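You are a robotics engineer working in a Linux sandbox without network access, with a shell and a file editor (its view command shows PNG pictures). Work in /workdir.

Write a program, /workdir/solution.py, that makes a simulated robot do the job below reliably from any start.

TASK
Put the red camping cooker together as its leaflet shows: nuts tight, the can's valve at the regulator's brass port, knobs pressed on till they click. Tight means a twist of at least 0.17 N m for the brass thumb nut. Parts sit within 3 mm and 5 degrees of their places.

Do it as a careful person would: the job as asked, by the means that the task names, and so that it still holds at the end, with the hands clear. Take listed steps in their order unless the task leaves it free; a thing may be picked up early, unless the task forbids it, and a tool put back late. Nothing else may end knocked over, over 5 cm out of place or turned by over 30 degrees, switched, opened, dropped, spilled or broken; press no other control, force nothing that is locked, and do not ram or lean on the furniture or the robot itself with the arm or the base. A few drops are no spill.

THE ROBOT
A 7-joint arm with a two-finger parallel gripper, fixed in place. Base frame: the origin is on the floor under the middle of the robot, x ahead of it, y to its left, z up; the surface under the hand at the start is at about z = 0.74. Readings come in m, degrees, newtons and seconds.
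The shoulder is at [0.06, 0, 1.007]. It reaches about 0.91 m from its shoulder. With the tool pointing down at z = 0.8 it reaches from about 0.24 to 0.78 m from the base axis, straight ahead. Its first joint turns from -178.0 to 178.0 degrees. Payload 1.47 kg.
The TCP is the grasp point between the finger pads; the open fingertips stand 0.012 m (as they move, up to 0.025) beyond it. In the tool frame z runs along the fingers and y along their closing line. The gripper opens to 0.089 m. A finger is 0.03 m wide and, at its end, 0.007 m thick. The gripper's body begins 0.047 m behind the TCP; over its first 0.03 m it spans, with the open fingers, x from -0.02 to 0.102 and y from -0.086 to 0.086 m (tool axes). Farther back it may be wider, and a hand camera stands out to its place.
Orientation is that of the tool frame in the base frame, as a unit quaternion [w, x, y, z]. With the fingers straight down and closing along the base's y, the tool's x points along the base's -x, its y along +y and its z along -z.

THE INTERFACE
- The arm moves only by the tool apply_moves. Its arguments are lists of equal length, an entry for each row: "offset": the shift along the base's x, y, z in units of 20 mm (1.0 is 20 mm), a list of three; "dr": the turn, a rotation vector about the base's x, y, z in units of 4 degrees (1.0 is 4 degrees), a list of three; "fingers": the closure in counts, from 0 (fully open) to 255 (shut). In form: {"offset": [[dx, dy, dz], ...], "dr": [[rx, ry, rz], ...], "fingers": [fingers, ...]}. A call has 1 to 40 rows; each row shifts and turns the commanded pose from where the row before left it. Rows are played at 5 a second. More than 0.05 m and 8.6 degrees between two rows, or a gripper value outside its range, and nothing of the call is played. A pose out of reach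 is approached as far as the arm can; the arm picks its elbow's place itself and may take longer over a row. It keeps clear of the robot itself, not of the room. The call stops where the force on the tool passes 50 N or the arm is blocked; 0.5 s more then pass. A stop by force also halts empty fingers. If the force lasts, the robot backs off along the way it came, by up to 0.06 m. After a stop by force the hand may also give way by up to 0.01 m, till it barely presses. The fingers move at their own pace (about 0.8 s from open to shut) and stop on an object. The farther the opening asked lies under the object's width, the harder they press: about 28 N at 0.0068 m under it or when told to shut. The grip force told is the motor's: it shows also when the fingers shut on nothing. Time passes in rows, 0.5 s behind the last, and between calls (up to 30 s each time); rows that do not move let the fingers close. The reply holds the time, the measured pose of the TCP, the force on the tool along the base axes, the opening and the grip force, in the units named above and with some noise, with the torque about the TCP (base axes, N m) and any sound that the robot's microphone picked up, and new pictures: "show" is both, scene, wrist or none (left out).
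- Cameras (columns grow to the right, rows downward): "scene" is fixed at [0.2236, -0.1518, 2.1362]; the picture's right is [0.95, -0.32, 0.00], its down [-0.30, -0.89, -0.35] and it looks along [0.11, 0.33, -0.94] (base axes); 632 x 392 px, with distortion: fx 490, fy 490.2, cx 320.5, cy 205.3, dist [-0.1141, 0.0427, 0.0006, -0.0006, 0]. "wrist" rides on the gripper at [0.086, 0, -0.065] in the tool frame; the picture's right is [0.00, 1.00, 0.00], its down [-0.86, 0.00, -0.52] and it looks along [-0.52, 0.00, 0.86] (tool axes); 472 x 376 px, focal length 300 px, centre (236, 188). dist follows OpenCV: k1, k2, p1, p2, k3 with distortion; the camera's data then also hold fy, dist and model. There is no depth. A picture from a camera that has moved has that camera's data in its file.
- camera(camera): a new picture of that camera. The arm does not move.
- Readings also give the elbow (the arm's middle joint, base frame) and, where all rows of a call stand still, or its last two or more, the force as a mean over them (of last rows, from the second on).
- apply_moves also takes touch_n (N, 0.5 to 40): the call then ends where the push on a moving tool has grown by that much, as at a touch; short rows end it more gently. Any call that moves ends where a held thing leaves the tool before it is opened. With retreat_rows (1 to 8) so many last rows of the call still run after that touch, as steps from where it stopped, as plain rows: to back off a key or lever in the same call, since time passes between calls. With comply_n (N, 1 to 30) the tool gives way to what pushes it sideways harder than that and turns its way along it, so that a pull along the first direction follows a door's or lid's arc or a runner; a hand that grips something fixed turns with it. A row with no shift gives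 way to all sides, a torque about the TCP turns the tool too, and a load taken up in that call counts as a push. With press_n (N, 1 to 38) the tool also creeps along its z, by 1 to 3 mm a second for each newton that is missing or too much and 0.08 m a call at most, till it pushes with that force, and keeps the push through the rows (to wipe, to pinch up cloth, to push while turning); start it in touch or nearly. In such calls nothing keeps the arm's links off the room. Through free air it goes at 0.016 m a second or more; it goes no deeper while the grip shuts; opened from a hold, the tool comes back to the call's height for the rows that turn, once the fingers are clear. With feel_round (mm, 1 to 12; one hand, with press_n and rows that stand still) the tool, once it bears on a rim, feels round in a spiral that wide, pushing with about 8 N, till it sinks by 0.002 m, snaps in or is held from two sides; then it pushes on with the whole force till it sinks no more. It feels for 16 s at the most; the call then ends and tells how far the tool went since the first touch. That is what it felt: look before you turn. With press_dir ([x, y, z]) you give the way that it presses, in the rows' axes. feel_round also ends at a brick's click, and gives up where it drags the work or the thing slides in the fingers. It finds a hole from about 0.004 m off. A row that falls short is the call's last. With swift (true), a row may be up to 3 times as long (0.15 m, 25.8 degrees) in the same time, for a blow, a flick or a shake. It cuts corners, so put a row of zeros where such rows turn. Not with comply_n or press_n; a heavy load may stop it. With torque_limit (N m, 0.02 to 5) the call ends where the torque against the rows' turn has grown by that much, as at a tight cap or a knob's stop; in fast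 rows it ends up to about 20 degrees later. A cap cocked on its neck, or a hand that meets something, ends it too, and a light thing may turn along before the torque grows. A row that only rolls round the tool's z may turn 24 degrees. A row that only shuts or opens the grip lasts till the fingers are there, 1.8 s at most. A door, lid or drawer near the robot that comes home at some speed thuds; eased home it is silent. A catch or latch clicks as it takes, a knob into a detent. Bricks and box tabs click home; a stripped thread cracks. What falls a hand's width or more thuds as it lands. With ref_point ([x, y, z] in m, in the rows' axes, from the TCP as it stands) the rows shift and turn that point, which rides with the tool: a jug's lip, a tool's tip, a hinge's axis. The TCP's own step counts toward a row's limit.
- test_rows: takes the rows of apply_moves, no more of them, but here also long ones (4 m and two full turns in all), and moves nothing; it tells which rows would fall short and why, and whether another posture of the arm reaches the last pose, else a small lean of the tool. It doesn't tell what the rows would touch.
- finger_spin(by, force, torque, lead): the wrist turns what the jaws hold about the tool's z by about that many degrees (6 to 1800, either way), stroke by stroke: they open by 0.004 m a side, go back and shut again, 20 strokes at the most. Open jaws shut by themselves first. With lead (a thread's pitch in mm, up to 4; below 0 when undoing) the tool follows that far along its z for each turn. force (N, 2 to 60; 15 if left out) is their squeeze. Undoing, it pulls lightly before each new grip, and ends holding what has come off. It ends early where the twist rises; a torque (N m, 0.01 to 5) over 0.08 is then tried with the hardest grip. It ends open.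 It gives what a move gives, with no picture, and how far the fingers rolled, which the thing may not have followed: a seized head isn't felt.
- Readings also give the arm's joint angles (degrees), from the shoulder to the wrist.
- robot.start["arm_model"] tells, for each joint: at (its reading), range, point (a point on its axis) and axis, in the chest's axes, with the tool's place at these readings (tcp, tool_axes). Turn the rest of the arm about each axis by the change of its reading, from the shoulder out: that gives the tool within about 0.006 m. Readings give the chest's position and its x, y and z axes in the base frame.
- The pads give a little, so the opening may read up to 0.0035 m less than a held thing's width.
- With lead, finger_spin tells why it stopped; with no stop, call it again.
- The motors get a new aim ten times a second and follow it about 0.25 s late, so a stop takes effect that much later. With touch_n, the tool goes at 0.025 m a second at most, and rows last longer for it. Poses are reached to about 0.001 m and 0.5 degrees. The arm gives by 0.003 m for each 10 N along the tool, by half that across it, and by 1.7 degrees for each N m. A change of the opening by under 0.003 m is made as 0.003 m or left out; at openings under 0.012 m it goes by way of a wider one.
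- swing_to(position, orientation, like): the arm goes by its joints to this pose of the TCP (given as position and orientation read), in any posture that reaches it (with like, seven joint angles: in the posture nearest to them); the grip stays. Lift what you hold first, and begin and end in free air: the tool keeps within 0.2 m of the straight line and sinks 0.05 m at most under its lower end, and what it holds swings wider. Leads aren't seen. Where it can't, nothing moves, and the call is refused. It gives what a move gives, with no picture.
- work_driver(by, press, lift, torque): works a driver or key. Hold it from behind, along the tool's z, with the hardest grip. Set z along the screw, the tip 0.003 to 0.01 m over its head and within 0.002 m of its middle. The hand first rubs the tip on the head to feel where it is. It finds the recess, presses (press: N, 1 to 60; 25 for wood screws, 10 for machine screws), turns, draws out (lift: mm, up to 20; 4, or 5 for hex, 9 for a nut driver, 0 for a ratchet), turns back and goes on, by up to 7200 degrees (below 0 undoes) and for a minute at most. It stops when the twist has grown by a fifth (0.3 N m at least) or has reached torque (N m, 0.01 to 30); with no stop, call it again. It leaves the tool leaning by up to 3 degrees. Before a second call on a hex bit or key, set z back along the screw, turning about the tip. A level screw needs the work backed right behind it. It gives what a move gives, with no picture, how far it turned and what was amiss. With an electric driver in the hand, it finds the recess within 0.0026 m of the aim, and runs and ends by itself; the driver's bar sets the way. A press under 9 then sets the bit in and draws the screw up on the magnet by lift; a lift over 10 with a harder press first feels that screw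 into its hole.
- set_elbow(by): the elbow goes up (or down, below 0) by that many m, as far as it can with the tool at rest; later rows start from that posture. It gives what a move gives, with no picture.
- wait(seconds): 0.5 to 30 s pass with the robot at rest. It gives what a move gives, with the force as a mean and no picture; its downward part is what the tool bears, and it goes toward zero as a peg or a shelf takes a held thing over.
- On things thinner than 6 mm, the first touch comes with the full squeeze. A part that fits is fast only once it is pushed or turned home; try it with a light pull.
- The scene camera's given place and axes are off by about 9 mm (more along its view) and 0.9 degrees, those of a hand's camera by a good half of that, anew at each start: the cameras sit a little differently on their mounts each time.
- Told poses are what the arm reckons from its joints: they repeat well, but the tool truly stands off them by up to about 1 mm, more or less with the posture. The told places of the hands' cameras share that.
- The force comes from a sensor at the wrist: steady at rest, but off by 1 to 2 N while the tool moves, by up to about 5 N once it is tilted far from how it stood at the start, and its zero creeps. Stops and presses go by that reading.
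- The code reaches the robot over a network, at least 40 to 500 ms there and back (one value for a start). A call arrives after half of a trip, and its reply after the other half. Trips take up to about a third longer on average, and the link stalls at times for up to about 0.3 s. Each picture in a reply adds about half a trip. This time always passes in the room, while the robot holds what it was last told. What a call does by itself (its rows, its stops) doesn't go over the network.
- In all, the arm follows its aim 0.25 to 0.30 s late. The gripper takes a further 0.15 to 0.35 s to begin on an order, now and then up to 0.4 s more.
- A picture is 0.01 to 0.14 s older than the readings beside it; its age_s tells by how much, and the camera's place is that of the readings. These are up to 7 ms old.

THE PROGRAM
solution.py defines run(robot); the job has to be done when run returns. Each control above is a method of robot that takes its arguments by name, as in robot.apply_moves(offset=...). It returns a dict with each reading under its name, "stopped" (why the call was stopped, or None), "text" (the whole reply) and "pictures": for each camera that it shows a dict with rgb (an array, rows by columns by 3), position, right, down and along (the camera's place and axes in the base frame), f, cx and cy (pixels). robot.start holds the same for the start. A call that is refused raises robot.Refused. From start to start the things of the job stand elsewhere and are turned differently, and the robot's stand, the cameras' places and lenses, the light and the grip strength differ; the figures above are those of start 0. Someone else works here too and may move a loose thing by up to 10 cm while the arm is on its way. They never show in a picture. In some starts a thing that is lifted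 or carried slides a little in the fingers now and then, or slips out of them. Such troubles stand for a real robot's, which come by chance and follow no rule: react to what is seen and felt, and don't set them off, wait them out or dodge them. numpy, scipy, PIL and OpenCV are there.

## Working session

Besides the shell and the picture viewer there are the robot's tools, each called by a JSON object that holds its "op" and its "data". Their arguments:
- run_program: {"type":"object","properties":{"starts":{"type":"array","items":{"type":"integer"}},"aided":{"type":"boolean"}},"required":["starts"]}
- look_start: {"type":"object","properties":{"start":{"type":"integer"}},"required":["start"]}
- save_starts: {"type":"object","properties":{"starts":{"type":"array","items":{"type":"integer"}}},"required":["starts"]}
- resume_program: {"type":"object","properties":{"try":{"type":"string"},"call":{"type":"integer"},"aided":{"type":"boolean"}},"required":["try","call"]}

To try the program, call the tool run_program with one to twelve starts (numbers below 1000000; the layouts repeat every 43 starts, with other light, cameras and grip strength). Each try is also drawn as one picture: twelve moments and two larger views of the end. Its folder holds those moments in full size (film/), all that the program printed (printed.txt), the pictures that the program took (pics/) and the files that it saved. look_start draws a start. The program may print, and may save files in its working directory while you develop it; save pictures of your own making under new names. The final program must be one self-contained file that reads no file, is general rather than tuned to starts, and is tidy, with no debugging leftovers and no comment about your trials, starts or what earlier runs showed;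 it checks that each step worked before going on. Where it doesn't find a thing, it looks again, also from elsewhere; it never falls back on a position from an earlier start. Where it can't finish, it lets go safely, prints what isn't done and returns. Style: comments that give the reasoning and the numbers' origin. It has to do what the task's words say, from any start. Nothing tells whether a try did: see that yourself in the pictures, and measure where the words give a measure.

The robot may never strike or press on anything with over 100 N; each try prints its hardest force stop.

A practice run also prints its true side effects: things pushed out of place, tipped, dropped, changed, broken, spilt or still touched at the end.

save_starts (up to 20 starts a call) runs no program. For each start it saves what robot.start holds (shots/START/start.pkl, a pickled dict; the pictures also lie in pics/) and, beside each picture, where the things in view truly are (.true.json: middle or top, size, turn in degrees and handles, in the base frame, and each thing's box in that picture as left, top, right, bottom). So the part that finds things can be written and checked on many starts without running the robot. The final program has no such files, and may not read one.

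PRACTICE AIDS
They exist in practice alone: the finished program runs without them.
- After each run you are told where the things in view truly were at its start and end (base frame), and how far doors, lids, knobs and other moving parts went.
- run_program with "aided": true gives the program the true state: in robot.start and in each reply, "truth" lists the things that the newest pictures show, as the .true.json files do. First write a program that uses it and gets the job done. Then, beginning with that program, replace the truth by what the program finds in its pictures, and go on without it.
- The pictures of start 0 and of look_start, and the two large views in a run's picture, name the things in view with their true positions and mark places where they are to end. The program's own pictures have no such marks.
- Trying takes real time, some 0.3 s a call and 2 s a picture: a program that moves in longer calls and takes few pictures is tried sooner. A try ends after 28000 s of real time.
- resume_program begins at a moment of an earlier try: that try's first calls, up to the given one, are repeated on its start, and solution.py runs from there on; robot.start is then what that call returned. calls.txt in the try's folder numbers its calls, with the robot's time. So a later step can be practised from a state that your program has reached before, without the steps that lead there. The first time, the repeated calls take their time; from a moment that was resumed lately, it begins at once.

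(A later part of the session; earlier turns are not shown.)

```bash
cd /workdir && cat dev/p0_head.py dev/p1_geom.py dev/p3_parts.py dev/p5_arm.py
```

```text
"""Assemble the red camping cooker in the order of its leaflet.

Lengths are in mm and angles in degrees; metres appear only where the robot is spoken to.
Poses are 4x4 matrices.  The dimensions of the things were measured on calibrated close-up
pictures; where the things stand is found anew from the cameras each time.
"""
import itertools
from dataclasses import dataclass, field
from functools import cache, cached_property, partial

import cv2
import numpy as np
from scipy.spatial import cKDTree
from scipy.spatial.transform import Rotation


# ---------------------------------------------------------------- geometry

inverse = np.linalg.inv


def turn(axis, degrees):
    """4x4 rotation about 'x', 'y' or 'z'."""
    c, s = np.cos(np.radians(degrees)), np.sin(np.radians(degrees))
    i, j = {"x": (1, 2), "y": (2, 0), "z": (0, 1)}[axis]
    m = np.eye(4)
    m[i, i], m[i, j], m[j, i], m[j, j] = c, -s, s, c
    return m


def shift(x, y=None, z=None):
    m = np.eye(4)
    m[:3, 3] = x if y is None else (x, y, z)
    return m


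def upright(x, y, z, yaw=0.0):
    return shift(x, y, z) @ turn("z", yaw)


def screw(six):
    """Pose from a shift (mm) and a rotation vector (degrees)."""
    m = shift(six[:3])
    m[:3, :3] = cv2.Rodrigues(np.radians(np.asarray(six[3:], float)))[0]
    return m


def unscrew(pose):
    return np.r_[pose[:3, 3], Rotation.from_matrix(pose[:3, :3]).as_rotvec(degrees=True)]


def carry(pose, points):
    return np.asarray(points, float) @ pose[:3, :3].T + pose[:3, 3]


def wrap(degrees, period=360.0):
    return (degrees + period / 2) % period - period / 2


def heading(vector):
    return float(np.degrees(np.arctan2(vector[1], vector[0])))


def lean_of(pose):
    """Angle between the pose's z axis and the vertical, whichever way up."""
    return float(np.degrees(np.arccos(min(1.0, abs(pose[2, 2])))))


def raised(pose, by):
    return shift(0, 0, by) @ pose


def span(reach, step):
    """Values from -reach to reach, step apart, with 0 among them."""
    n = int(reach / step)
    return np.arange(-n, n + 1) * float(step)


# ---------------------------------------------------------------- the things
# Each frame lies in the middle of the thing's underside, z up.  The cooker's x runs to the
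# right and its y to the rear as seen from the knobs.

TABLE = 740.0                           # as the task states it
TABLE_X, TABLE_Y = 450.0, 350.0         # half its width and depth
DECK = 76.0                             # top of the cooker's body
JET = (-45.0, 17.0)
STUD_TOP, STUD_X = 89.0, 73.0           # the studs stand either side of the jet
STEM_TOP, STEM_Y = 86.0, -96.0
STEM_X = {"orange spark button": -100.0, "blue lock knob": 20.0, "black gas knob": 100.0}
BAY_X, BAY_Y, BAY_FLOOR = 99.5, 21.0, 9.0
POCKET_Y, POCKET_FLOOR = -51.0, 12.0
PLATE = 3.0                             # thickness of the drip plate
SOCKET_R, SOCKET_TOP = 80.0, 17.0
DIAGONALS = (45, 135, 225, 315)
PORT_Y, PORT_Z = 17.0, 34.0             # the face of the regulator's brass port
CAN_R, CAN_HALF = 25.2, 68.5
ALONG_Y = turn("x", -90)                # lays a drum's axis along y


def cooker_shape():
    s = Shape(3.0)
    s.block(-145, 145, -118, 118, 4, DECK, edges="top")
    s.block(-101, 11, -39, 73, BAY_FLOOR, DECK, sign=-1, edges="top")
    # The bay's outer walls are so thin that their inner edges would be confused with the outer.
    s.block(57, 142, -74, 115, BAY_FLOOR, DECK, sign=-1, edges="")
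    s.line((57, -74, DECK), (57, 115, DECK))
    s.line((57, -74, DECK), (142, -74, DECK))
    s.spacing = 1.5
    s.drum(18, BAY_FLOOR, 30, shift(*JET, 0), edges="top")
    s.drum(7.8, 30, 48, shift(*JET, 0), edges="side")
    for x in (-STUD_X, STUD_X):
        s.drum(2.9, DECK, STUD_TOP, shift(JET[0] + x, JET[1], 0), edges="side")
    for x in STEM_X.values():
        s.drum(2.9, DECK, STEM_TOP, shift(x, STEM_Y, 0), edges="side")
    for x, y in itertools.product((-27.5, 27.5), (15, 80)):     # the tips of the can's cradles
        s.block(-3.5, 3.5, -5, 5, BAY_FLOOR, 34.5, shift(BAY_X + x, y, 0), edges="top")
    return s


def burner_shape():
    s = Shape()
    s.drum(16, 0, 41.5, edges="foot side")
    s.drum(27, 41.5, 54.3)
    s.drum(20.5, 47.3, 54.3, sign=-1, edges="foot")
    s.circle(21.6, 54.3)
    s.drum(8.3, 0, 47.3, sign=-1)
    return s


def stud_holes_shape():
    s = Shape(1.0)
    for x in (-STUD_X, STUD_X):
        s.drum(4.1, 0, PLATE, shift(x, 0, 0), sign=-1, edges="top")
    return s


def plate_shape():
    s = Shape(2.5)
    s.block(-88, 88, -88, 88, 0, PLATE, edges="top")
    s.drum(42, PLATE, 15.2, edges="top foot")
    s.drum(39, 0, 15.2, sign=-1, edges="top")
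    s.include(stud_holes_shape(), np.eye(4))
    for angle in DIAGONALS:
        s.block(SOCKET_R - 16.5, SOCKET_R + 16.5, -6.4, 6.4, PLATE, SOCKET_TOP, turn("z", angle))
    return s


def nut_shape():
    s = Shape(1.2)
    s.drum(7.6, 0, 9.3, edges="foot side")
    s.drum(12.2, 9.3, 22)
    s.drum(3, 0, 22, sign=-1)
    return s


def flame_ring_shape():
    s = Shape()
    s.drum(19.5, 0, 7.2, edges="")
    s.drum(26, 7.2, 19.2)
    s.drum(12, 0, 19.2, sign=-1, edges="foot")
    s.circle(13, 19.2)
    return s


def burner_top_shape():
    s = Shape()
    s.drum(11.5, 0, 7, edges="")
    s.drum(28, 7, 15)
    return s


def guard_shape():
    s = Shape(3.0)
    s.drum(46, 0, 28)
    s.drum(43, 0, 28, sign=-1)
    return s


def pan_arm_shape():
    """The frame is under the foot; the nose points along -x."""
    s = Shape(1.2)
    s.block(-12, 12, -2, 2, 0, 40, edges="")
    s.block(-43, 8, -2, 2, 37, 44, edges="")
    s.block(-27, -12, -2, 2, 33.5, 37, edges="")
    profile = [(-12, 0), (12, 0), (12, 40), (8, 44), (-43, 44), (-43, 37), (-12, 30)]
    for y in (-2, 2):
        s.loop([(x, y, z) for x, z in profile])
    for x, z in profile[:-1]:
        s.line((x, -2, z), (x, 2, z))
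    return s


def regulator_shape():
    s = Shape(1.5)
    s.block(-18, 18, -13, 13, 0, 54)
    s.drum(11, 13, PORT_Y, shift(0, 0, PORT_Z) @ ALONG_Y, edges="top side")
    s.loop([(-9, -8, 54), (9, -8, 54), (0, 9.5, 54)])           # the arrow points to the port
    return s


def can_shape():
    """The can lies along y with its valve at -y, as it does in the cooker."""
    s = Shape(2.5)
    axis = shift(0, 0, CAN_R) @ ALONG_Y
    s.drum(CAN_R, -41.5, 64.4, axis)
    for y in (-18, 54):                                         # borders of the label
        s.circle(CAN_R, y, axis)
    s.drum(14, -61.5, -41.5, axis, edges="foot")
    s.drum(3.5, -CAN_HALF, -61.5, axis, edges="")
    return s


def cover_shape():
    s = Shape(3.0)
    s.block(-41, 41, -93, 93, 0, 8, edges="")                   # the lip that enters the bay
    s.block(-45, 45, -97, 97, 8, 10.2, edges="top")
    s.spacing = 1.5
    s.block(-6, 6, -29, 29, 10.2, 26)
    return s


def knob_shape(r, height):
    s = Shape(1.2)
    s.drum(r, 0, height - 2)                                    # the top 2 mm are bevelled
    s.drum(r - 2, height - 2, height, edges="")
    return s


def leaflet_shape():
    """An A3 board that leans back by 30 degrees; the frame is under the middle of its foot."""
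    s = Shape(6.0)
    s.block(-210, 210, 0, 297, -4, 0, shift(0, 0, 9) @ turn("x", 60), edges="top")
    return s


def table_shape():
    """The frame's x runs to the right and its y away from the robot."""
    s = Shape(12.0)
    s.rectangle(-TABLE_X, TABLE_X, -TABLE_Y, TABLE_Y, 0)
    return s


def board_shape(half_x, y0, y1, height):
    s = Shape(3.0)
    s.block(-half_x, half_x, y0, y1, 0, height, edges="top")
    return s


ROUND = [turn("z", a) for a in range(0, 360, 15)]
HALF_TURN = [np.eye(4), turn("z", 180)]
ROLLED = [shift(0, 0, CAN_R) @ turn("y", a) @ shift(0, 0, -CAN_R) for a in (0, 12, -12, 24, -24, 36, -36)]


@dataclass(frozen=True)
class Hold:
    width: float                # the opening while the thing is held
    tips: tuple                 # the point between the fingertips
    jaws: tuple = (0,)          # headings of the tool's x at which the jaws fit it


@dataclass(eq=False)
class Kind:
    name: str
    shape: Shape
    colour: str = "any"
    holds: list = field(default_factory=list)                   # the best first
    alike: list = field(default_factory=lambda: [np.eye(4)])    # turns that leave it the same
    entry: float = 0.0          # how far it slides into its place
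    proud: float = 2.5          # if it stops this near its place, it is in and may be let go
    stand: float = 0.0          # height of its underside over the table while it waits


COOKER = Kind("red camping cooker", cooker_shape(), "red")
BURNER = Kind("burner body", burner_shape(), "grey", [Hold(54, (0, 0, 36))], ROUND, 20, 5)
DRIP_PLATE = Kind("steel drip plate", plate_shape(), "grey", [Hold(84, (0, 0, 4.5), tuple(range(0, 180, 15)))],
                  HALF_TURN, 13, 4)
NUT = Kind("brass thumb nut", nut_shape(), "brass", [Hold(24.4, (0, 0, 8))], ROUND, 10, 7.5)
FLAME_RING = Kind("brass flame ring", flame_ring_shape(), "brass", [Hold(52, (0, 0, 8.5))], ROUND, 7)
BURNER_TOP = Kind("black burner top", burner_top_shape(), "black", [Hold(56, (0, 0, 4))], ROUND, 7)
# The guard is wider than the jaws open, so it is taken by its wall; the flat inner finger
# bridges the wall's curve by 2.7 mm.
GUARD = Kind("wind guard ring", guard_shape(), "grey", [Hold(5.7, (0, 43.1, 17), (0, 180))], ROUND, 12, 5)
PAN_ARM = Kind("black pan arm", pan_arm_shape(), "black", [Hold(4, (-5, 0, 22), (0, 180))], entry=14, proud=9, stand=12)
REGULATOR = Kind("gas regulator", regulator_shape(), "grey",
                 [Hold(36, (0, 0, 34), (90, 270)), Hold(30, (0, 2, 25), (0, 180))], entry=6)
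CAN = Kind("slim butane can", can_shape(), "orange",
           [Hold(2 * CAN_R, (0, y, CAN_R - 4), (90, 270)) for y in (16, 28)], ROLLED, 12, stand=6)
COVER = Kind("red bay cover", cover_shape(), "red", [Hold(13.5, (0, 0, 12.5), (90, 270))], HALF_TURN, 8)
ORANGE = Kind("orange spark button", knob_shape(11, 17), "orange", [Hold(22, (0, 0, 5))], ROUND, 10, 5)
BLUE = Kind("blue lock knob", knob_shape(13.2, 24), "blue", [Hold(26.4, (0, 0, 6))], ROUND, 10, 5)
BLACK = Kind("black gas knob", knob_shape(16.7, 20), "black", [Hold(33.4, (0, 0, 6))], ROUND, 10, 5)
KNOBS = (ORANGE, BLUE, BLACK)
LEAFLET = Kind("leaflet", leaflet_shape())
TABLE_TOP = Kind("table", table_shape())
RACK = Kind("pan arm holder", board_shape(35.5, -85, 85, 12), "wood")
SLOTS = [shift(15.5, y, PAN_ARM.stand) for y in (-63, -21, 21, 63)]     # the pan arms in their holder
CAN_REST = Kind("can rest", board_shape(35, -48, 64, 14), "wood")

# The leaflet's steps: what goes where, in the frame of the thing that takes it.  As it is drawn there,
# the can's valve ends 3 mm before the regulator's port and at its height.
STEPS = [(BURNER, COOKER, shift(*JET, 30)),
         (DRIP_PLATE, COOKER, shift(*JET, DECK)),
         *[(NUT, COOKER, shift(JET[0] + x, JET[1], DECK + PLATE)) for x in (-STUD_X, STUD_X)],
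         (FLAME_RING, BURNER, shift(0, 0, 47.3)),
         (BURNER_TOP, FLAME_RING, shift(0, 0, 12.2)),
         (GUARD, DRIP_PLATE, shift(0, 0, PLATE)),
         *[(PAN_ARM, DRIP_PLATE, turn("z", a) @ shift(SOCKET_R, 0, PLATE)) for a in DIAGONALS],
         (REGULATOR, COOKER, shift(BAY_X, POCKET_Y, POCKET_FLOOR)),
         (CAN, COOKER, shift(BAY_X, POCKET_Y + PORT_Y + 3 + CAN_HALF, POCKET_FLOOR + PORT_Z - CAN_R)),
         (COVER, COOKER, shift(BAY_X, BAY_Y, DECK - 8)),
         *[(knob, COOKER, shift(STEM_X[knob.name], STEM_Y, DECK)) for knob in KNOBS]]


@dataclass(eq=False)
class Thing:
    kind: Kind
    pose: np.ndarray
    mounted: bool = False
    lost: bool = False          # it is no longer known to be at its pose
    failed: list = field(default_factory=list)      # poses of the hand on it that led to trouble


# ---------------------------------------------------------------- the hand and the arm

OPEN = 88.8
DOWN = turn("x", 180)
MOUNT = shift(86, 0, -65) @ turn("y", -31.11) @ turn("z", 90)    # the hand camera as it is stated
# Narrower than the joints' ranges: with its elbow stretched to under 50 degrees the arm is so
# near its reach that it misses poses by centimetres, and behind it stands its own mast.
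LOWEST = np.array([-170, -32, -170, 50, -165, -85, -168])
HIGHEST = np.array([170, 110, 170, 175, 165, 165, 168])


class Trouble(Exception):
    """A step did not work out."""


class NoWay(Trouble):
    """A pose is out of reach or the way to it is blocked."""


def tip_depth(gap):
    """How far the fingertips stand beyond the TCP: they swing on links 55 mm long."""
    return float(np.sqrt(55 ** 2 - (gap / 2 - 8.9) ** 2) - 30)


@cache
def hand_boxes(gap):
    """Boxes (low corner, high corner) round the hand, in the tool frame."""
    g, t = gap / 2, tip_depth(gap)
    finger = [((-16, g, t - 45), (16, g + 6.5, t)),             # pad
              ((-14, g, t - 45), (14, g + 12, t - 16)),         # rib
              ((-17, g, t - 62), (17, g + 24, t - 39)),         # knuckle
              ((-20, g, -90), (20, g + 42, t - 58))]            # links
    other = [((x0, -y1, z0), (x1, -y0, z1)) for (x0, y0, z0), (x1, y1, z1) in finger]
    body = [((-20, -g, -80), (20, g, -47)), ((-42, -62, -150), (42, 62, -75)),
            ((66, -22, -90), (104, 22, -47)), ((30, -12, -150), (90, 12, -80))]
    return np.array(finger + other + body, float)


@cache
def finger_shape(gap):
    """The fingers as they hide things from the hand camera, with a rim of 1 mm for their blur."""
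    s = Shape()
    for (x0, y0, z0), (x1, y1, z1) in hand_boxes(gap)[[0, 1, 2, 4, 5, 6]]:
        s.block(x0 - 1, x1 + 1, y0 - 0.5, y1 + 0.5, z0, z1 + 1, edges="")
    return s


class Arm:
    """The robot's controls in mm and 4x4 poses, and its kinematics."""

    def __init__(self, robot):
        self.robot = robot
        model, chest = robot.start["arm_model"], np.array(robot.start["chest position"])
        self.rest = np.array(model["at"])
        self.pivots = 1000 * (np.array(model["point"]) + chest)
        self.axes = np.array(model["axis"]) / np.linalg.norm(model["axis"], axis=1, keepdims=True)
        self.rest_tool = shift(1000 * (np.array(model["tcp"]) + chest))
        self.rest_tool[:3, :3] = Rotation.from_matrix(np.array(model["tool_axes"]).T).as_matrix()
        self.mount = MOUNT
        self.opening = OPEN
        self.sounds = []
        self.read(robot.start)

    def forward(self, joints):
        """Tool poses, joint pivots and joint axes for rows of joint angles."""
        turns = self.axes * np.radians(joints - self.rest)[..., None]
        turns = Rotation.from_rotvec(turns.reshape(-1, 3)).as_matrix().reshape(-1, 7, 3, 3)
        link = np.tile(np.eye(4), (len(joints), 1, 1))
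        step, pivots, axes = link.copy(), [], []
        for i in range(7):
            pivots.append(link[:, :3, :3] @ self.pivots[i] + link[:, :3, 3])
            axes.append(link[:, :3, :3] @ self.axes[i])
            step[:, :3, :3], step[:, :3, 3] = turns[:, i], self.pivots[i] - turns[:, i] @ self.pivots[i]
            link = link @ step
        return link @ self.rest_tool, np.stack(pivots, 1), np.stack(axes, 1)

    def solve(self, poses, swivel=0.0):
        """Elbow-up joint angles for tool poses, with the third joint held at swivel.

        Also gives the degrees left to the nearest joint limit, below 0 where out of reach.
        """
        poses, free = np.asarray(poses), [0, 1, 3, 4, 5, 6]
        wrist = poses[:, :3, 3] - 250 * poses[:, :3, 2] - self.pivots[0]
        joints = np.tile([0, 10, swivel, 100, 0, 80, 0.0], (len(poses), 1))
        joints[:, 0] = np.degrees(np.arctan2(wrist[:, 1], wrist[:, 0])) - 0.8 * swivel
        joints[:, 6] = joints[:, 0] - np.degrees(np.arctan2(poses[:, 0, 1], -poses[:, 1, 1]))
        for _ in range(16):
            tool, pivots, axes = self.forward(joints)
            twist = Rotation.from_matrix(poses[:, :3, :3] @ tool[:, :3, :3].transpose(0, 2, 1)).as_rotvec()
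            error = np.c_[poses[:, :3, 3] - tool[:, :3, 3], 300 * twist]
            rows = np.concatenate([np.cross(axes, tool[:, None, :3, 3] - pivots), 300 * axes], 2)[:, free]
            step = np.degrees(np.linalg.solve(rows @ rows.transpose(0, 2, 1) + 100 * np.eye(6),
                                              rows @ error[..., None])[..., 0])
            joints[:, free] += step * np.minimum(1, 25 / (np.abs(step).max(1, keepdims=True) + 1e-9))
        joints = wrap(joints)
        margin = np.minimum(joints - LOWEST, HIGHEST - joints).min(1)
        return joints, np.where(np.linalg.norm(error, axis=1) < 0.5, margin, -99.0)

    def read(self, reply):
        self.reply = reply
        self.tool = shift(1000 * np.array(reply["position"]))
        self.tool[:3, :3] = Rotation.from_quat(np.roll(reply["orientation"], -1)).as_matrix()
        self.joints = np.array(reply["joint angles"], float)
        self.gap = 1000 * reply["finger_gap"]
        self.force = np.array(reply.get("mean force", reply["wrist_force"]), float)
        if "snap" in str(reply.get("heard")):
            self.sounds.append(reply["heard"])
        note("heard", reply.get("heard"))
        return reply["stopped"]

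    def move(self, goal=None, step=25.0, still=0, **options):
        """Go straight to the goal in rows of at most step mm; tells why it stopped, if it did."""
        goal = self.tool if goal is None else goal
        way = goal[:3, 3] - self.tool[:3, 3]
        twist = Rotation.from_matrix(goal[:3, :3] @ self.tool[:3, :3].T).as_rotvec(degrees=True)
        n = int(min(40 - still, max(1, np.ceil(np.linalg.norm(way) / step), np.ceil(np.linalg.norm(twist) / 6))))
        closure = round(float(np.clip(255 * (1 - self.opening / OPEN), 0, 255)))
        return self.read(self.robot.apply_moves(
            offset=[(way / n / 20).tolist()] * n + [[0, 0, 0]] * still,
            dr=[(twist / n / 4).tolist()] * n + [[0, 0, 0]] * still,
            fingers=[closure] * (n + still), **options))

    def swing(self, joints):
        pose = self.forward(joints[None])[0][0]
        try:
            stopped = self.read(self.robot.swing_to(
                position=(pose[:3, 3] / 1000).tolist(), like=joints.tolist(),
                orientation=np.roll(Rotation.from_matrix(pose[:3, :3]).as_quat(), 1).tolist()))
        except self.robot.Refused as refusal:
            raise NoWay(f"the arm refused a swing: {refusal}") from refusal
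        if stopped:
            raise Trouble(f"a swing was stopped: {stopped}")

    def fingers(self, opening):
        self.opening = opening
        self.move(still=2)

    def look(self):
        """A view from the hand camera.  Its stated axes are finer than the tool's quaternion."""
        picture = self.robot.camera(camera="wrist")["pictures"]["wrist"]
        tool = self.tool.copy()
        tool[:3, :3] = camera_pose(picture)[:3, :3] @ MOUNT[:3, :3].T
        return View(picture, tool @ self.mount, tool, self.gap)
```

```bash
cd /workdir && cat dev/p6_room.py dev/p8_job.py
```

```text
# ---------------------------------------------------------------- finding room to move

HOVER = 45.0                # from this far above a grip, the camera looks straight at the thing
SWIVELS = (0, 30, -30)      # the elbow off to one side gets the wrist's roll past its limit
LEANS = (0, 10, -10, 20, -20, 30, -30, 40, -40, 50, -50)


def box_corners(boxes):
    return np.array([[box[i][0], box[j][1], box[k][2]]
                     for box in boxes for i, j, k in itertools.product((0, 1), repeat=3)])


def folded(azimuth, roll):
    """Joint angles that hold the tool upright, high and near the base, clear of everything."""
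    return np.array([azimuth, -10, 0, 115, 0, 75, roll], float)


def hand_on(hold, jaw, lean):
    """The tool's pose in a thing's frame, leaning about the line on which the jaws close.

    A leaning finger takes the thing near its low corner, which keeps that corner off the table.
    """
    corner = 8 * np.clip(lean / 20, -1, 1)
    return (shift(hold.tips) @ shift(0, 0, 7 * abs(np.sin(np.radians(lean)))) @ turn("z", jaw) @ DOWN
            @ turn("y", lean) @ shift(corner, 0, -tip_depth(hold.width)))


def wide(width):
    """The opening on the way down to a thing."""
    return min(OPEN, width + 13)


def loose(width):
    """The opening that lets a thing go; the fingers make no change under 3 mm, nor below 12 mm."""
    return min(OPEN, max(width + 5, 13))


@dataclass
class Grip:
    hand: np.ndarray        # the tool's pose in the frame of the thing
    width: float
    stance: tuple           # jaw and lean
    swivel: float
    cost: float


def pair(kind, take, put, leans):
    """The cheapest grip that both finders allow, as each of them gives it, or None."""
    best, best_cost = None, np.inf
    for lean, (rank, hold) in itertools.product(leans, enumerate(kind.holds)):
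        for jaw in hold.jaws:
            cost = (lean / 12) ** 2 + rank
            first = cost < best_cost and take(hold, jaw, lean)
            second = first and cost + first.cost < best_cost and put(hold, jaw, lean)
            if second and cost + first.cost + second.cost < best_cost:
                best, best_cost = (first, second), cost + first.cost + second.cost
    return best


class Room:
    """What stands where, and how near the robot comes to it."""

    def __init__(self, arm):
        self.arm = arm
        self.things = []
        self.swivel = 0                     # that of the last route
        self.table = None
        self.walls = np.zeros((0, 4))       # rows n with n . (x, y, z, 1) = distance from a wall

    def set_table(self, pose):
        """The table stands in a corner, 30 mm from the walls; all three far sides count as walls."""
        self.table = pose
        sides = [(-1, 0, 0, TABLE_X + 30), (1, 0, 0, TABLE_X + 30), (0, -1, 0, TABLE_Y + 30)]
        self.walls = np.array(sides) @ inverse(pose)

    def cloud(self, without=None, near=None):
        """Surface points of the things; near a pose, only those that a hand there could reach."""
        points = np.vstack([np.zeros((0, 3))] + [carry(t.pose, t.kind.shape.skin)
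                                                 for t in self.things if t is not without])
        if near is not None:
            away, up = np.linalg.norm(points[:, :2] - near[:2, 3], axis=1), points[:, 2] - near[2, 3]
            points = points[(up > -12) & (away < 110 + 3 * np.maximum(up, 0))]
        return points

    def clearance(self, joints, gap, cloud, load=None):
        """The least distance, up to 30 mm, of hand, load (a box in the tool frame) and forearm.

        Walls count as 10 mm nearer, being known less well than the things, and the table as 6 mm
        farther, since its height is known best and the fingertips have to come close to it.
        """
        tools, pivots, _ = self.arm.forward(joints[None])
        tool, elbow, wrist = tools[0], pivots[0, 3], pivots[0, 5]
        boxes = hand_boxes(round(gap))
        boxes = boxes if load is None else np.vstack([boxes, load[None]])
        p = carry(inverse(tool), cloud)
        p = p[((p > boxes[:, 0].min(0) - 30) & (p < boxes[:, 1].max(0) + 30)).all(1)]
        x, y, z = np.abs(p.T[:, None] - boxes.mean(1).T[..., None]) - np.ptp(boxes, axis=1).T[..., None] / 2
        least = np.maximum(np.maximum(x, y), z).min(initial=30)
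        corners = carry(tool, box_corners(boxes))
        balls = np.vstack([carry(tool, [(0, 0, -190), (0, 0, -250)]), np.linspace(wrist, elbow, 5)])
        radii = np.array([50, 50, 90, 80, 70, 70, 80])
        high = cloud[cloud[:, 2] > balls[:, 2].min() - 120]
        least = min(least, (np.linalg.norm(high[:, None] - balls, axis=2) - radii).min(initial=30))
        for wall in self.walls:
            least = min(least, (corners @ wall[:3]).min() + wall[3] - 10,
                        (balls @ wall[:3] - radii).min() + wall[3] - 10)
        return min(least, corners[:, 2].min() - TABLE + 6)

    def masked(self, point, eye):
        """Whether the cooker stands between the eye and the point."""
        back = inverse(self.things[0].pose)
        return bool(COOKER.shape.hides(carry(back, [point]), carry(back, eye))[0])

    def grip_finder(self, thing, pose, taking):
        """A function that gives the cheapest Grip for a hold, jaw and lean, with the thing at this pose.

        It chooses among the thing's equal turns and the elbow's swivels.  Costs grow as joint
        limits and obstacles come near, and the arm must also reach the pose HOVER higher.
        """
        kind, others = thing.kind, self.cloud(thing, pose)

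        @cache
        def best_grip(hold, jaw, lean):
            checks = [(loose(hold.width), others)]
            if taking:
                checks = [(wide(hold.width), others), (hold.width, others),
                          (wide(hold.width), carry(pose, kind.shape.skin))]
            hands = np.array([same @ hand_on(hold, jaw, lean) for same in kind.alike])
            options = []
            for swivel in SWIVELS:
                joints, margin = self.arm.solve(np.vstack([pose @ hands, raised(pose, HOVER) @ hands]), swivel)
                margin = np.minimum(margin[:len(hands)], margin[len(hands):])
                options += [(12 / (margin[i] + 3) + abs(swivel) / 30 + (lean_of(kind.alike[i]) / 20) ** 2
                             + abs(joints[i, 6]) / 500, i, swivel, joints[i])
                            for i in np.flatnonzero(margin > 0)]
            best, tried = None, set()
            for cost, i, swivel, joints in sorted(options, key=lambda option: option[0]):
                if (best and cost + 0.3 > best.cost) or i in tried:
                    continue
                tried.add(i)
                least = min(self.clearance(joints, gap, cloud) for gap, cloud in checks)
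                cost += max(0, 10 / max(least, 1e-3) - 2.5)
                if taking:
                    cost += 2 * self.masked(carry(pose, hold.tips), (pose @ hands[i] @ MOUNT)[:3, 3])
                cost += 3 * sum(np.allclose(hands[i], hand) for hand in thing.failed)
                if least > 0.7 and (best is None or cost < best.cost):
                    best = Grip(hands[i], hold.width, (jaw, lean), swivel, cost)
            return best
        return best_grip

    def stopovers(self, thing):
        """Poses on the table, in easy reach, that leave the most room round the thing."""
        radius = thing.kind.shape.radius
        spots = carry(self.table, [(x, y, 0) for x in span(TABLE_X - radius - 30, 20)
                                   for y in span(TABLE_Y - radius - 30, 20)])
        free = cKDTree(self.cloud(thing)[:, :2]).query(spots[:, :2])[0] - radius
        merit = np.minimum(free, 70) - 0.3 * np.maximum(np.abs(np.hypot(spots[:, 0], spots[:, 1]) - 520) - 100, 0)
        merit = np.where(free > 8, merit - 0.01 * np.linalg.norm(spots - thing.pose[:3, 3], axis=1), -np.inf)
        for _ in range(4):
            if merit.max() == -np.inf:
                return
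            spot = spots[merit.argmax()]
            merit[np.linalg.norm(spots - spot, axis=1) < 100] = -np.inf
            for yaw in (0,) if thing.kind.alike is ROUND else (-90, 90, 0, 180):
                yield upright(*spot, heading(spot) + yaw)

    def way(self, thing, seat, leans):
        """Grips to take the thing and to put it, and the stopover to put it at first, if one is needed.

        What stands very near, very far or by a wall cannot be taken as its seat needs it held.
        """
        kind = thing.kind
        take, put = self.grip_finder(thing, thing.pose, True), self.grip_finder(thing, seat, False)
        direct = pair(kind, take, put, leans)
        if direct:
            return *direct, None
        for spot in self.stopovers(thing):
            if pair(kind, self.grip_finder(thing, spot, True), put, leans):
                first = pair(kind, take, self.grip_finder(thing, spot, False), LEANS)
                if first:
                    return *first, spot
        raise NoWay(f"there is no room to take the {kind.name} and put it in its place")

    def aloft(self, tool, swivel, height, corners):
        """Joints with the hand and its load that high over the table, drawn in if out of reach."""
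        rise = max(0.0, TABLE + height - carry(tool, corners)[:, 2].min())
        outward = np.r_[tool[:2, 3], 0] / np.linalg.norm(tool[:2, 3])
        pulls = (0, -15, 15, -30, 30, -60, 60, -100, 100, -150)
        joints, margin = self.arm.solve([shift(pull * outward) @ raised(tool, rise) for pull in pulls], swivel)
        return joints[np.argmax(margin > -3)] if (margin > -3).any() else None

    def route(self, goal, swivel, held=None, load=None):
        """Joint angles to swing through on the way to the goal: as low as is clear.

        The least height, 75 mm, passes over any loose part, also one that has been moved unseen.
        """
        arm, cloud = self.arm, self.cloud(held)
        joints, margin = arm.solve([goal], swivel)
        if margin[0] < -5:
            raise NoWay("a pose is out of reach")
        start, end = arm.joints, joints[0]
        boxes = hand_boxes(round(arm.gap))
        corners = box_corners(boxes if load is None else np.vstack([boxes, load[None]]))
        ample = min(22, *(self.clearance(q, arm.gap, cloud, load) - 2 for q in (start, end)))
        for wanted, drawn_in, height in itertools.product((ample, min(ample, 5)), (False, True), (75, 110, 150, 220, 300)):
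            first, last = self.aloft(arm.tool, self.swivel, height, corners), self.aloft(goal, swivel, height, corners)
            if first is None or last is None:
                continue
            stops = [start, first, last, end]
            if drawn_in:
                stops[2:2] = [folded(q[0] + 0.8 * q[2], q[6]) for q in (first, last)]
            path = [start]
            for stop in stops[1:]:
                if np.abs(stop - path[-1]).max() > 1:
                    # A swing may stray only 0.2 m from the straight line, so wide ones are split.
                    path.extend(np.linspace(path[-1], stop, int(abs(stop[0] - path[-1][0]) / 55) + 2)[1:])
            between = (q for a, b in zip(path, path[1:])
                       for q in np.linspace(a, b, int(np.abs((b - a) * (3, 3, 2, 2, 1, 1, 0.5)).max() / 6) + 2)[1:])
            if all(self.clearance(q, arm.gap, cloud, load) > wanted for q in between):
                self.swivel = swivel
                return path[1:]
        raise NoWay("there is no clear way for the arm")


# ---------------------------------------------------------------- knowing where things are

SURE = 0.5                  # merit from which a sighting counts; chance matches stay under it
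# Big things first, so that no small one is found in the details of a big one.
WANTED = (DRIP_PLATE, COVER, RACK, CAN, GUARD, BURNER, BURNER_TOP, FLAME_RING, REGULATOR, BLACK, BLUE, ORANGE, NUT, NUT)


class Scout:
    """Carries the camera about and keeps the room up to date."""

    def __init__(self, robot):
        self.robot = robot
        self.arm = Arm(robot)
        self.room = Room(self.arm)
        self.cooker = None
        self.held, self.grip = None, None       # the thing in the hand, and its pose in the tool frame

    def travel(self, goal, swivel=0):
        load = None
        if self.held:
            skin = carry(self.grip, self.held.kind.shape.skin)
            load = np.array([skin.min(0), skin.max(0)])
        for choice in sorted(SWIVELS, key=lambda s: abs(s - swivel)):
            try:
                for joints in self.room.route(goal, choice, self.held, load):
                    self.arm.swing(joints)
            except NoWay:
                continue
            if self.arm.move(goal, still=1):
                raise Trouble(f"the arm was stopped on its way: {self.arm.reply['stopped']}")
            return
        raise NoWay("the arm found no clear way to a pose")

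    def visit(self, goals):
        """A view from the first of these tool poses that the hand can get to with room to spare."""
        joints, margins = self.arm.solve(goals)
        cloud = self.room.cloud(self.held)
        for goal, q, margin in zip(goals, joints, margins):
            if margin > 3 and self.room.clearance(q, self.arm.gap, cloud) > 20:
                try:
                    self.travel(goal)
                except NoWay:
                    continue
                return [self.arm.look()]
        return []

    def gaze(self, target, offset, roll=0.0):
        """A view of the target from this offset, or from nearer the base if that is out of reach."""
        eye = target + offset
        inward = -np.r_[eye[:2], 0] / np.linalg.norm(eye[:2])
        return self.visit([aim(eye + pull * inward, target, roll) for pull in (0, 50, -50, 100, -100, 150, 220, 300)])

    def close_up(self, target, sides, distance=200):
        """A slanting view of the target from one of these sides (headings), the steeper the better."""
        goals = []
        for slant, side in itertools.product((31, 15, 45, 60), sides):
            eye = target + carry(turn("z", side) @ turn("y", slant), (0, 0, distance))
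            goals += [aim(eye, target, side - heading(eye) + roll) for roll in (0, 180, 90, -90)]
        return self.visit(sorted(goals, key=lambda goal: lean_of(goal) // 10))

    def find_cooker(self):
        """Look where the scene camera shows red, and failing that all along the front."""
        picture = self.robot.start["pictures"]["scene"]
        guesses = [reddest_spot(View(picture, camera_pose(picture)))]
        guesses += [carry(turn("z", a), (520, 0, TABLE + DECK)) for a in (0, 40, -25, 70)]
        for guess in (g for g in guesses if g is not None):
            # The hand may start close to a wall, so it turns away from there before it unfolds.
            self.arm.swing(folded(heading(guess), self.arm.joints[6]))
            for _ in range(2):
                views = self.gaze(guess, carry(turn("z", heading(guess)), (450, 0, TABLE + 480)) - guess)
                if not views:
                    break
                # Till it is calibrated, the camera may be 15 mm nearer or farther than is stated.
                plan = Plan(views, upright(*guess[:2], TABLE), 350, 350)
                pose, merit = max((sighting(plan, COOKER, shift(0, 0, z), []) for z in span(16, 8)), key=lambda f: f[1])
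                note("cooker", unscrew(pose), merit)
                if merit > 0.58:
                    return raised(pose, TABLE - pose[2, 3])
                guess = reddest_spot(views[0])
                if guess is None:
                    break
        raise Trouble("the cooker was not found")

    def calibrate_camera(self):
        """Find the cooker, and with it how the hand camera truly sits; gives the views taken."""
        for _ in range(3):
            pose, views = self.find_cooker(), []
            self.cooker = Thing(COOKER, pose, mounted=True)
            self.room.things = [self.cooker]
            middle = carry(pose, (0, 0, DECK))
            for roll, slant in ((0, 0), (90, 0), (90, 31), (0, 31), (-90, 31), (-90, 0)):
                offset = carry(turn("z", heading(middle) + roll) @ turn("y", slant), (0, 0, 320))
                views += self.gaze(middle, offset, roll)
            mount, self.cooker.pose, found = calibrate(views, self.arm.mount, pose)
            note("mount", unscrew(inverse(MOUNT) @ mount), unscrew(self.cooker.pose), len(views), found)
            if len(views) >= 4 and found > 0.82:
                self.arm.mount = mount
                return views
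        raise Trouble("the views of the cooker do not agree")

    def overview(self):
        """Views of the whole table.  The hand stays near the cooker, away from any wall."""
        frame = upright(*self.cooker.pose[:2, 3], TABLE, heading(self.cooker.pose[:3, 3]))
        views = []
        for ahead, left in ((-1, -1), (1, -1), (1, 0), (1, 1), (-1, 1), (-1, 0)):
            target = carry(frame, (-20 + 130 * ahead, 290 * left, 0))
            views += self.gaze(target, carry(frame, (-40 + 80 * ahead, 220 * left, 420)) - target)
        return views

    def comb(self):
        """Nearer views of the table, tile by tile."""
        tiles = [(x, y) for x in (-330, -110, 110, 330) for y in (-260, -60, 140) if y < 0 or abs(x) > 200]
        return [view for x, y in tiles for view in self.gaze(carry(self.room.table, (x, y, 0)), (0, 0, 330))]

    def survey(self):
        """Find the table, the leaflet and every part; parts that stay unfound are sought when they are due."""
        views = self.calibrate_camera()
        room, cooker = self.room, self.cooker
        frame = upright(*cooker.pose[:2, 3], TABLE, heading(cooker.pose[:3, 3]) - 90)
        for _ in range(2):
            views += self.overview()
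            table, merit = sighting(Plan(views, frame, 720, 620, [cooker]), TABLE_TOP, np.eye(4), [], range(-90, 90, 2))
            note("table", unscrew(table), merit)
            if merit > 0.55:
                break
        else:
            raise Trouble("the edges of the table were not found")
        room.set_table(table)
        rear = Plan(views, table @ shift(0, TABLE_Y / 2, 0), TABLE_X, TABLE_Y / 2, [cooker])
        leaflet, merit = sighting(rear, LEAFLET, np.eye(4), [], range(-20, 21, 2))
        note("leaflet", unscrew(inverse(table) @ leaflet), merit)
        room.things.append(Thing(LEAFLET, leaflet))
        missing = self.identify(views, WANTED)
        if missing:
            self.identify(self.comb(), missing)

    def identify(self, views, kinds, frame=None, half=(TABLE_X + 25, TABLE_Y + 25)):
        """Add to the room the things of these kinds that the views show; gives the kinds not found."""
        room, missing = self.room, []
        known = [t for t in room.things if not t.lost and t.kind is not CAN_REST]
        plan = Plan(views, room.table if frame is None else frame, *half, [t for t in known if t.kind in (COOKER, LEAFLET)])
        for kind in kinds:
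            pose, merit = max((sighting(plan, kind, shift(0, 0, z), known) for z in {0, kind.stand}), key=lambda f: f[1])
            new = [Thing(kind, pose)]
            if kind is RACK:
                new, merit = self.racked(views, pose, known)
            elif kind is CAN and not any(t.kind is CAN_REST for t in room.things):
                room.things.append(Thing(CAN_REST, raised(pose, TABLE - pose[2, 3])))
            note("found", kind, pose, merit)
            if merit > SURE:
                known += new
                room.things += new
            else:
                missing.append(kind)
        return missing

    def racked(self, views, pose, known):
        """The holder, which may point either way, with the pan arms still due; and the merit of the best."""
        options, due = [], len(SLOTS) - sum(t.kind is PAN_ARM for t in known)
        for rack in (pose, pose @ turn("z", 180)):
            fits = [sharpen(views, PAN_ARM, rack @ slot, 2, hiding(known, rack)) for slot in SLOTS]
            merits = np.array([merit for _, merit in fits])
            note("racked", merits)
            arms = [Thing(PAN_ARM, fits[i][0]) for i in sorted(np.argsort(-merits)[:due])]
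            options.append(([Thing(RACK, rack)] + arms, 1.4 * merits.max()))    # a third of their edges is black on black
        return max(options, key=lambda option: option[1])

    def seek(self, kind):
        """A loose thing of this kind; if none is known, look round its last place, then everywhere."""
        room = self.room
        for wider in (False, True):
            lost = [t for t in room.things if t.kind is kind and t.lost]
            loose_ones = [t for t in room.things if t.kind is kind and not t.mounted and not t.lost]
            if loose_ones and not lost:
                return loose_ones[0]
            sought = RACK if kind is PAN_ARM else kind
            for thing in room.things:
                thing.lost |= sought is RACK and thing.kind in (RACK, PAN_ARM) and not thing.mounted
            self.arm.fingers(OPEN)
            if lost and not wider:
                spot = np.r_[lost[0].pose[:2, 3], TABLE]
                views = self.gaze(spot, (0, 0, 330))
                for side in (90, -90):
                    views += self.close_up(spot, [heading(spot) + side, heading(spot) + 1.6 * side], 300)
                missing = not views or self.identify(views, [sought], shift(spot), (190, 190))
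            else:
                missing = self.identify(self.overview() + self.comb(), [sought])
            if not missing:
                room.things = [t for t in room.things if not (t.lost and t.kind in (kind, sought))]
                return next(t for t in room.things if t.kind is kind and not t.mounted)
        raise Trouble(f"the {kind.name} was not found")

    def in_sight(self, thing, view):
        """Whether the view shows enough of the thing's edges to judge by."""
        blockers = hiding([t for t in self.room.things if t is not thing], thing.pose)
        return len(view.edges(thing.kind.shape, thing.pose, blockers)[0]) > 15

    def refit(self, thing, views, reach, spread):
        """Fit a thing that is within reach mm of its pose; gives the share of its edges found."""
        shape = thing.kind.shape
        blockers = hiding([t for t in self.room.things if t is not thing], thing.pose)
        poses = nearby(thing.pose, reach, 1.0, (0,) if thing.kind.alike is ROUND else span(reach / 2, 2))
        pose, found = fit(views, shape, poses[sweep(views, shape, poses, blockers).argmax()], spread, blockers)
        note("refit", thing, pose, found, views, blockers)
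        thing.pose = pose
        return found

    def refit_cooker(self, views):
        """Fit the cooker and what is on it as one, so that the arm's own error at this pose cancels.

        One close view tells its turn less well than that is known already.  But it is light, and
        pushing a part in may have shifted and turned it.
        """
        built, whole = [t for t in self.room.things if t.mounted], Shape()
        for thing in built:
            whole.include(thing.kind.shape, inverse(self.cooker.pose) @ thing.pose)
        blockers = [(self.held.kind.shape, views[0].tool @ self.grip)] if self.held else []
        pose, found = fit(views, whole, self.cooker.pose, level(1, 0.3 * (len(views) > 1), 0.7), blockers)
        shifted = best_of(views, whole, nearby(pose, 8, 1, span(2, 0.5)), blockers)
        if not np.allclose(shifted, pose):
            note("SHIFTED", unscrew(inverse(pose) @ shifted), found)
            pose, found = fit(views, whole, shifted, level(1, 0.5, 0.7), blockers)
        note("refit", self.cooker, pose, found, views, blockers)
        if found > 0.3:
            change = pose @ inverse(self.cooker.pose)
            for thing in built:
                thing.pose = change @ thing.pose
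        return found
```

```bash
cd /workdir && tools/pl.sh 23_18 250 650; echo ======; tools/pl.sh 23_16 100 210; cat tools/pl.sh; cat dev/x_dev.py
```

```text
 t=258 spin 853.60 None None 1070.00 158.90
 t=321 spin 850.70 None None 900.00 159.80
 t=364 spin 849.00 the twist at the wrist rose to the torque asked for None 216.00 -72.70
 [28] t=373 refit red camping cooker d=[0. 0.2 -0.1 0. 0. 0. ] f=0.91 gap=38.1 T[ 0.6 -0.5 0.5] tilt0/0 yaw0
 [29] t=373 refit brass thumb nut d=[ 0.6 0.2 0.2 0.8 -1.4 -0.1] f=0.78 gap=38.1 T[-0.3 -0.8 0.8] tilt0/2
 t=373 sits brass thumb nut [-0.6 0.2 0.2 0.2 1.6 -0.1] 0.78
 t=373 way brass thumb nut (0, 0) 0.76 0.25 False
 [30] t=380 refit brass thumb nut d=[-0.7 -0.8 -0.3 0. 0. 0. ] f=0.78 gap=38.1 T[-0.2 0.2 0.3] tilt0/0
 [31] t=385 refit brass thumb nut d=[ 0.2 0.3 0. 0. 0. 0. ] f=0.66 gap=38.1 T[-0.4 0. 0.3] tilt0/0
 [32] t=385 refit brass thumb nut d=[-0.1 -0.1 -0.2 0. 0. 0. ] f=0.73 gap=38.1 T[-0.3 0.1 0.5] tilt0/0
 [33] t=387 held brass thumb nut d=[-0.3 0.4 0. 0.1 0. 0. ] f=0.00 gap=24.8 T[ 0. -0.3 0.5] tilt0/0
 [34] t=394 held brass thumb nut d=[ 0. 0. 0. 0. 0. 0.] f=0.54 gap=24.8 T[ 0.8 -0.4 0.3] tilt0/0
 [35] t=394 refit red camping cooker d=[-0.4 0.2 0.3 0. 0. 0. ] f=0.91 gap=24.8 T[ 1. -0.7 0.2] tilt0/0 yaw0
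 [36] t=396 held brass thumb nut d=[ 0. 0. 0. 0. 0. -0.] f=0.52 gap=24.8 T[ 0.4 -0.9 0.9] tilt0/0
 [37] t=396 refit red camping cooker d=[-0.1 0. -0.1 0. 0. 0. ] f=0.89 gap=24.8 T[ 1.1 -0.7 0.3] tilt0/0 yaw0
 t=400 lowered [ 0.6 0. 6. ] [ 0.2 -0.5 0.2] TOUCH
 t=466 spin 854.40 None None 1090.00 175.00
 t=526 spin 854.50 None None 189.00 176.60
 t=554 spin 854.60 the arm has no room for the strokes None 2.00 176.60
 t=582 spin 854.70 the arm has no room for the strokes None 2.00 176.50
 t=612 spin 854.80 the arm has no room for the strokes None 2.00 176.50
 t=640 spin 854.90 the arm has no room for the strokes None 2.00 176.50
 t=640 TROUBLE a nut does not get tight
t=644 cpu 37.914819655
======
 [4] t=102 held burner body d=[ 0. 0. 0. 0. 0. 0.] f=0.53 gap=53.6 T[-0.4 0.3 0.1] tilt0/0
 [5] t=102 refit red camping cooker d=[-0.2 -0.1 0.6 0. 0. 0. ] f=0.94 gap=53.6 T[-1. 0.1 -0.1] tilt0/0 yaw-0
 [6] t=103 held burner body d=[ 0. 0. 0. 0. 0. 0.] f=0.54 gap=53.6 T[-0.2 -0.6 -0.1] tilt0/0
 [7] t=103 refit red camping cooker d=[0. 0.2 0.3 0. 0. 0. ] f=0.92 gap=53.6 T[-1. -0.2 -0.4] tilt0/0 yaw-0
 t=110 lowered [ 0.3 -0.4 -0.1] [-0.8 0. 0.7] TOUCH
 [8] t=118 refit red camping cooker d=[-0.2 0. -0.1 0. 0. 0. ] f=0.80 gap=59.3 T[-0.8 -0.2 -0.4] tilt0/0 yaw-0
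 [9] t=118 refit burner body d=[ 0.6 -0.5 0.3 -0.5 0. 0. ] f=0.82 gap=59.3 T[-0.5 0.1 -0.2] tilt0/1
 t=118 sits burner body [ 0.8 0.1 0.3 -0.4 -0.4 0. ] 0.82
 t=118 way steel drip plate (105, 0) 1.73 0.32 False
 [10] t=127 refit steel drip plate d=[-1.5 0.7 -0.2 0. 0. -0.1] f=0.85 gap=88.9 T[-0.9 -0.4 -0.3] tilt0/0 yaw-0
 [11] t=132 refit steel drip plate d=[0. 0. 0. 0. 0. 0.1] f=0.73 gap=88.9 T[-0.9 -0.4 -0.3] tilt0/0 yaw-0
 [12] t=132 refit steel drip plate d=[ 0. 0. 0.1 0. 0. 0. ] f=0.81 gap=88.9 T[-0.9 -0.4 -0.4] tilt0/0 yaw-0
 [13] t=134 held steel drip plate d=[ 0.1 0. 0. 0.1 0. 0. ] f=0.00 gap=83.2 T[ 0. -0.4 0.6] tilt0/0 yaw-0
 [14] t=141 held steel drip plate d=[ 0. 0. 0. 0. 0. -0.] f=0.36 gap=82.7 T[-0.3 0.1 -0.6] tilt0/0 yaw2
 [15] t=141 refit red camping cooker d=[-0.1 -0.1 0.1 0. 0. 0. ] f=0.82 gap=82.7 T[-0.7 -0.1 -0.5] tilt0/0 yaw-0
 [16] t=143 held steel drip plate d=[ 0. 0. 0. 0. 0. -0.] f=0.34 gap=82.7 T[-0.2 0.4 -0.5] tilt0/0 yaw2
 [17] t=143 refit red camping cooker d=[-0.1 0. 0.1 0. 0. 0. ] f=0.81 gap=82.7 T[-0.6 -0.1 -0.5] tilt0/0 yaw-0
 t=148 lowered [ 1.3 0.8 10.5] [ 0.6 1.9 -0.8] TOUCH
 t=149 pushed [ 1.4 1.3 10.2] [-0.3 -0.7 5.7] None
 t=156 felt [ 1.8 3.9 10. ] [0.5 1.4 6.1] it sank and bears again, or is held from two sides
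 [18] t=160 held steel drip plate d=[ 0. 0. 0. 0. 0. 0.] f=0.20 gap=82.4 T[-0.9 -1.1 -0.5] tilt4/0 yaw4
 [19] t=160 refit red camping cooker d=[-0.4 -0.5 0. 0. 0. 0. ] f=0.82 gap=82.4 T[-0.3 -0.5 -0.5] tilt0/0 yaw-0
 [20] t=162 held steel drip plate d=[ 0. 0. -7.5 0. 0. 0. ] f=0.25 gap=82.4 T[-1.1 -1.2 0.4] tilt4/0 yaw4
 [21] t=162 refit red camping cooker d=[ 0. 0.3 -0.1 0. 0. 0. ] f=0.80 gap=82.4 T[-0.3 -0.8 -0.4] tilt0/0 yaw-0
 t=166 lowered [ 0.2 0.1 13.7] [-0.1 0. -0.6] TOUCH
 t=167 pushed [ 0.8 0.4 13. ] [-0.9 -1.6 5.7] None
 t=172 felt [0.7 2.4 6.5] [-0.6 0.2 5.5] it sank and bears again, or is held from two sides
 [22] t=176 held steel drip plate d=[ 0. 0. 0. 0. 0. 0.] f=0.27 gap=82.4 T[-0.6 -1.2 0.4] tilt1/0 yaw4
 [23] t=176 refit red camping cooker d=[ 0.1 0. 0.4 0. 0. 0. ] f=0.84 gap=82.4 T[-0.4 -0.8 -0.8] tilt0/0 yaw-0
 [24] t=178 held steel drip plate d=[ 0. 0. 0. 0. 0. 0.] f=0.25 gap=82.4 T[-0.6 -0.7 0.1] tilt1/0 yaw4
 [25] t=178 refit red camping cooker d=[ 0. -0.4 -0.3 0. 0. 0. ] f=0.81 gap=82.4 T[-0.5 -0.5 -0.5] tilt0/0 yaw-0
 t=181 lowered [ 0.1 0.3 12.3] [ 0.1 0.3 -1.6] TOUCH
 t=183 pushed [ 1.3 1.6 12.3] [-0.8 -1.1 5.6] None
 t=198 felt [3.6 3. 5.8] [-0.2 0.9 5.6] it sank and bears again, or is held from two sides
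 t=199 TROUBLE the steel drip plate does not go into its place
t=206 cpu 33.420448478
#!/bin/bash
# pl.sh RUN_START from_t to_t : compact log
f=$(ls -d /workdir/runs/$(printf %03d ${1%_*})_start${1#*_}); f=$f/notes.txt; [ -f $f ] || f=$(dirname $f)/printed.txt
awk -v a=$2 -v b=$3 '{if(match($0,/t=[0-9]+/)) t=substr($0,RSTART+2,RLENGTH-2)+0; if(t>=a&&t<=b) print}' $f | sed -E 's/stopped in row [0-9]+: the force on the tool.*/TOUCH/; s/stopped in row [0-9]+: //; s/; the commanded pose is now the measured one//; s/ +/ /g; s/-0\. /0. /g' | cut -c1-170


# ---- development only
import pickle, time
np.set_printoptions(precision=1, suppress=True, linewidth=200)
LOG, JOB, TRUTH = [], [], [[]]
def say(*a):
    with open('notes.txt', 'a') as f: print(*a, file=f)
KINDS = {k.name: k for k in (COOKER, BURNER, DRIP_PLATE, NUT, FLAME_RING, BURNER_TOP, GUARD, PAN_ARM, REGULATOR, CAN, COVER, ORANGE, BLUE, BLACK, LEAFLET, RACK, CAN_REST)}
MID = {COOKER: (0, 0, 44.5), BURNER: (0, 0, 27.1), DRIP_PLATE: (0, 0, 8.5), NUT: (0, 0, 11), FLAME_RING: (0, 0, 9.6), BURNER_TOP: (0, 0, 8.5), GUARD: (0, 0, 14), PAN_ARM: (-15.5, 0, 22),
       REGULATOR: (0, 2, 27), CAN: (0, 0, CAN_R), COVER: (0, 0, 13), ORANGE: (0, 0, 8.5), BLUE: (0, 0, 12), BLACK: (0, 0, 10)}
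def vs_truth(kind, pose):
    c = [t for t in TRUTH[0] if t['name'] == kind.name]
    if not c or kind not in MID: return ''
    m = carry(pose, MID[kind]); t = min(c, key=lambda t: np.linalg.norm(1000 * np.array(t['centre']) - m))
    return f"T{1000 * np.array(t['centre']) - m} tilt{t.get('tilt')}/{lean_of(pose):.0f}" + ('' if kind.alike is ROUND else f" yaw{wrap(t['yaw'] - heading(pose[:3, 0]), 180):.0f}")
def note(what, *a):
    if what == "job":
        JOB.append(a[0]); robot = a[0].robot; cam = robot.camera
        def camera(**k):
            r = cam(**k); TRUTH[0] = r.get('truth') or []; return r
        try: robot.camera = camera
        except Exception as e: say('no spy', e)
        return
    if what == "heard" and not a[0]: return
    if what == "arm in hand":
        f, v = a
        if f.held.kind is not PAN_ARM: return
        what, a = "held", (f.held, v.tool @ f.grip, 0, [v], ())
    if what == "grip":
        f = a[0]; v = f.arm.look(); what, a = "held", (f.held, v.tool @ f.grip, 0, [v], ())
    if what == "DROPPED":
        f, th = a; v = f.arm.look(); LOG.append(dict(what='drop', name=th.kind.name, before=th.pose, pose=th.pose, found=0, rgb=v.image.clip(0, 255).astype('u1'), cam=v.pose, tool=v.tool, gap=v.gap, truth=TRUTH[0], things=[]))
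        a = (th.kind.name, th.pose[:3, 3], vs_truth(th.kind, th.pose)); save_log()
    t = f"t={JOB[0].arm.reply['t']:.0f}" if JOB else ''
    if what == "end": say(t, 'cpu', time.process_time()); save_log()
    elif what == "found": say(f"  found {a[0].name} {a[1][:3, 3]} m={a[2]:.2f}", vs_truth(a[0], a[1]))
    elif what in ("refit", "held"):
        thing, pose, found, views, blockers = a[:5]
        d = np.r_[pose[:3, 3] - thing.pose[:3, 3], unscrew(pose @ inverse(thing.pose))[3:]]
        say(f"  [{len(LOG)}] {t} {what} {thing.kind.name} d={d} f={found:.2f} gap={JOB[0].arm.gap:.1f}", vs_truth(thing.kind, pose), *(f'{x:.2f}' if np.isscalar(x) else x for x in a[5:]))
        v = views[-1]
        LOG.append(dict(what=what, name=thing.kind.name, before=thing.pose.copy(), pose=pose.copy(), found=found, rgb=v.image.clip(0, 255).astype('u1'), cam=v.pose, tool=v.tool, gap=v.gap, truth=TRUTH[0],
                        things=[(t.kind.name, t.pose.copy()) for t in JOB[0].room.things if t is not thing]))
    else:
        say(" ", t, what, *(f'{x:.2f}' if isinstance(x, float) else x for x in a))
def save_log():
    pickle.dump(LOG, open("log.pkl", "wb"))
```

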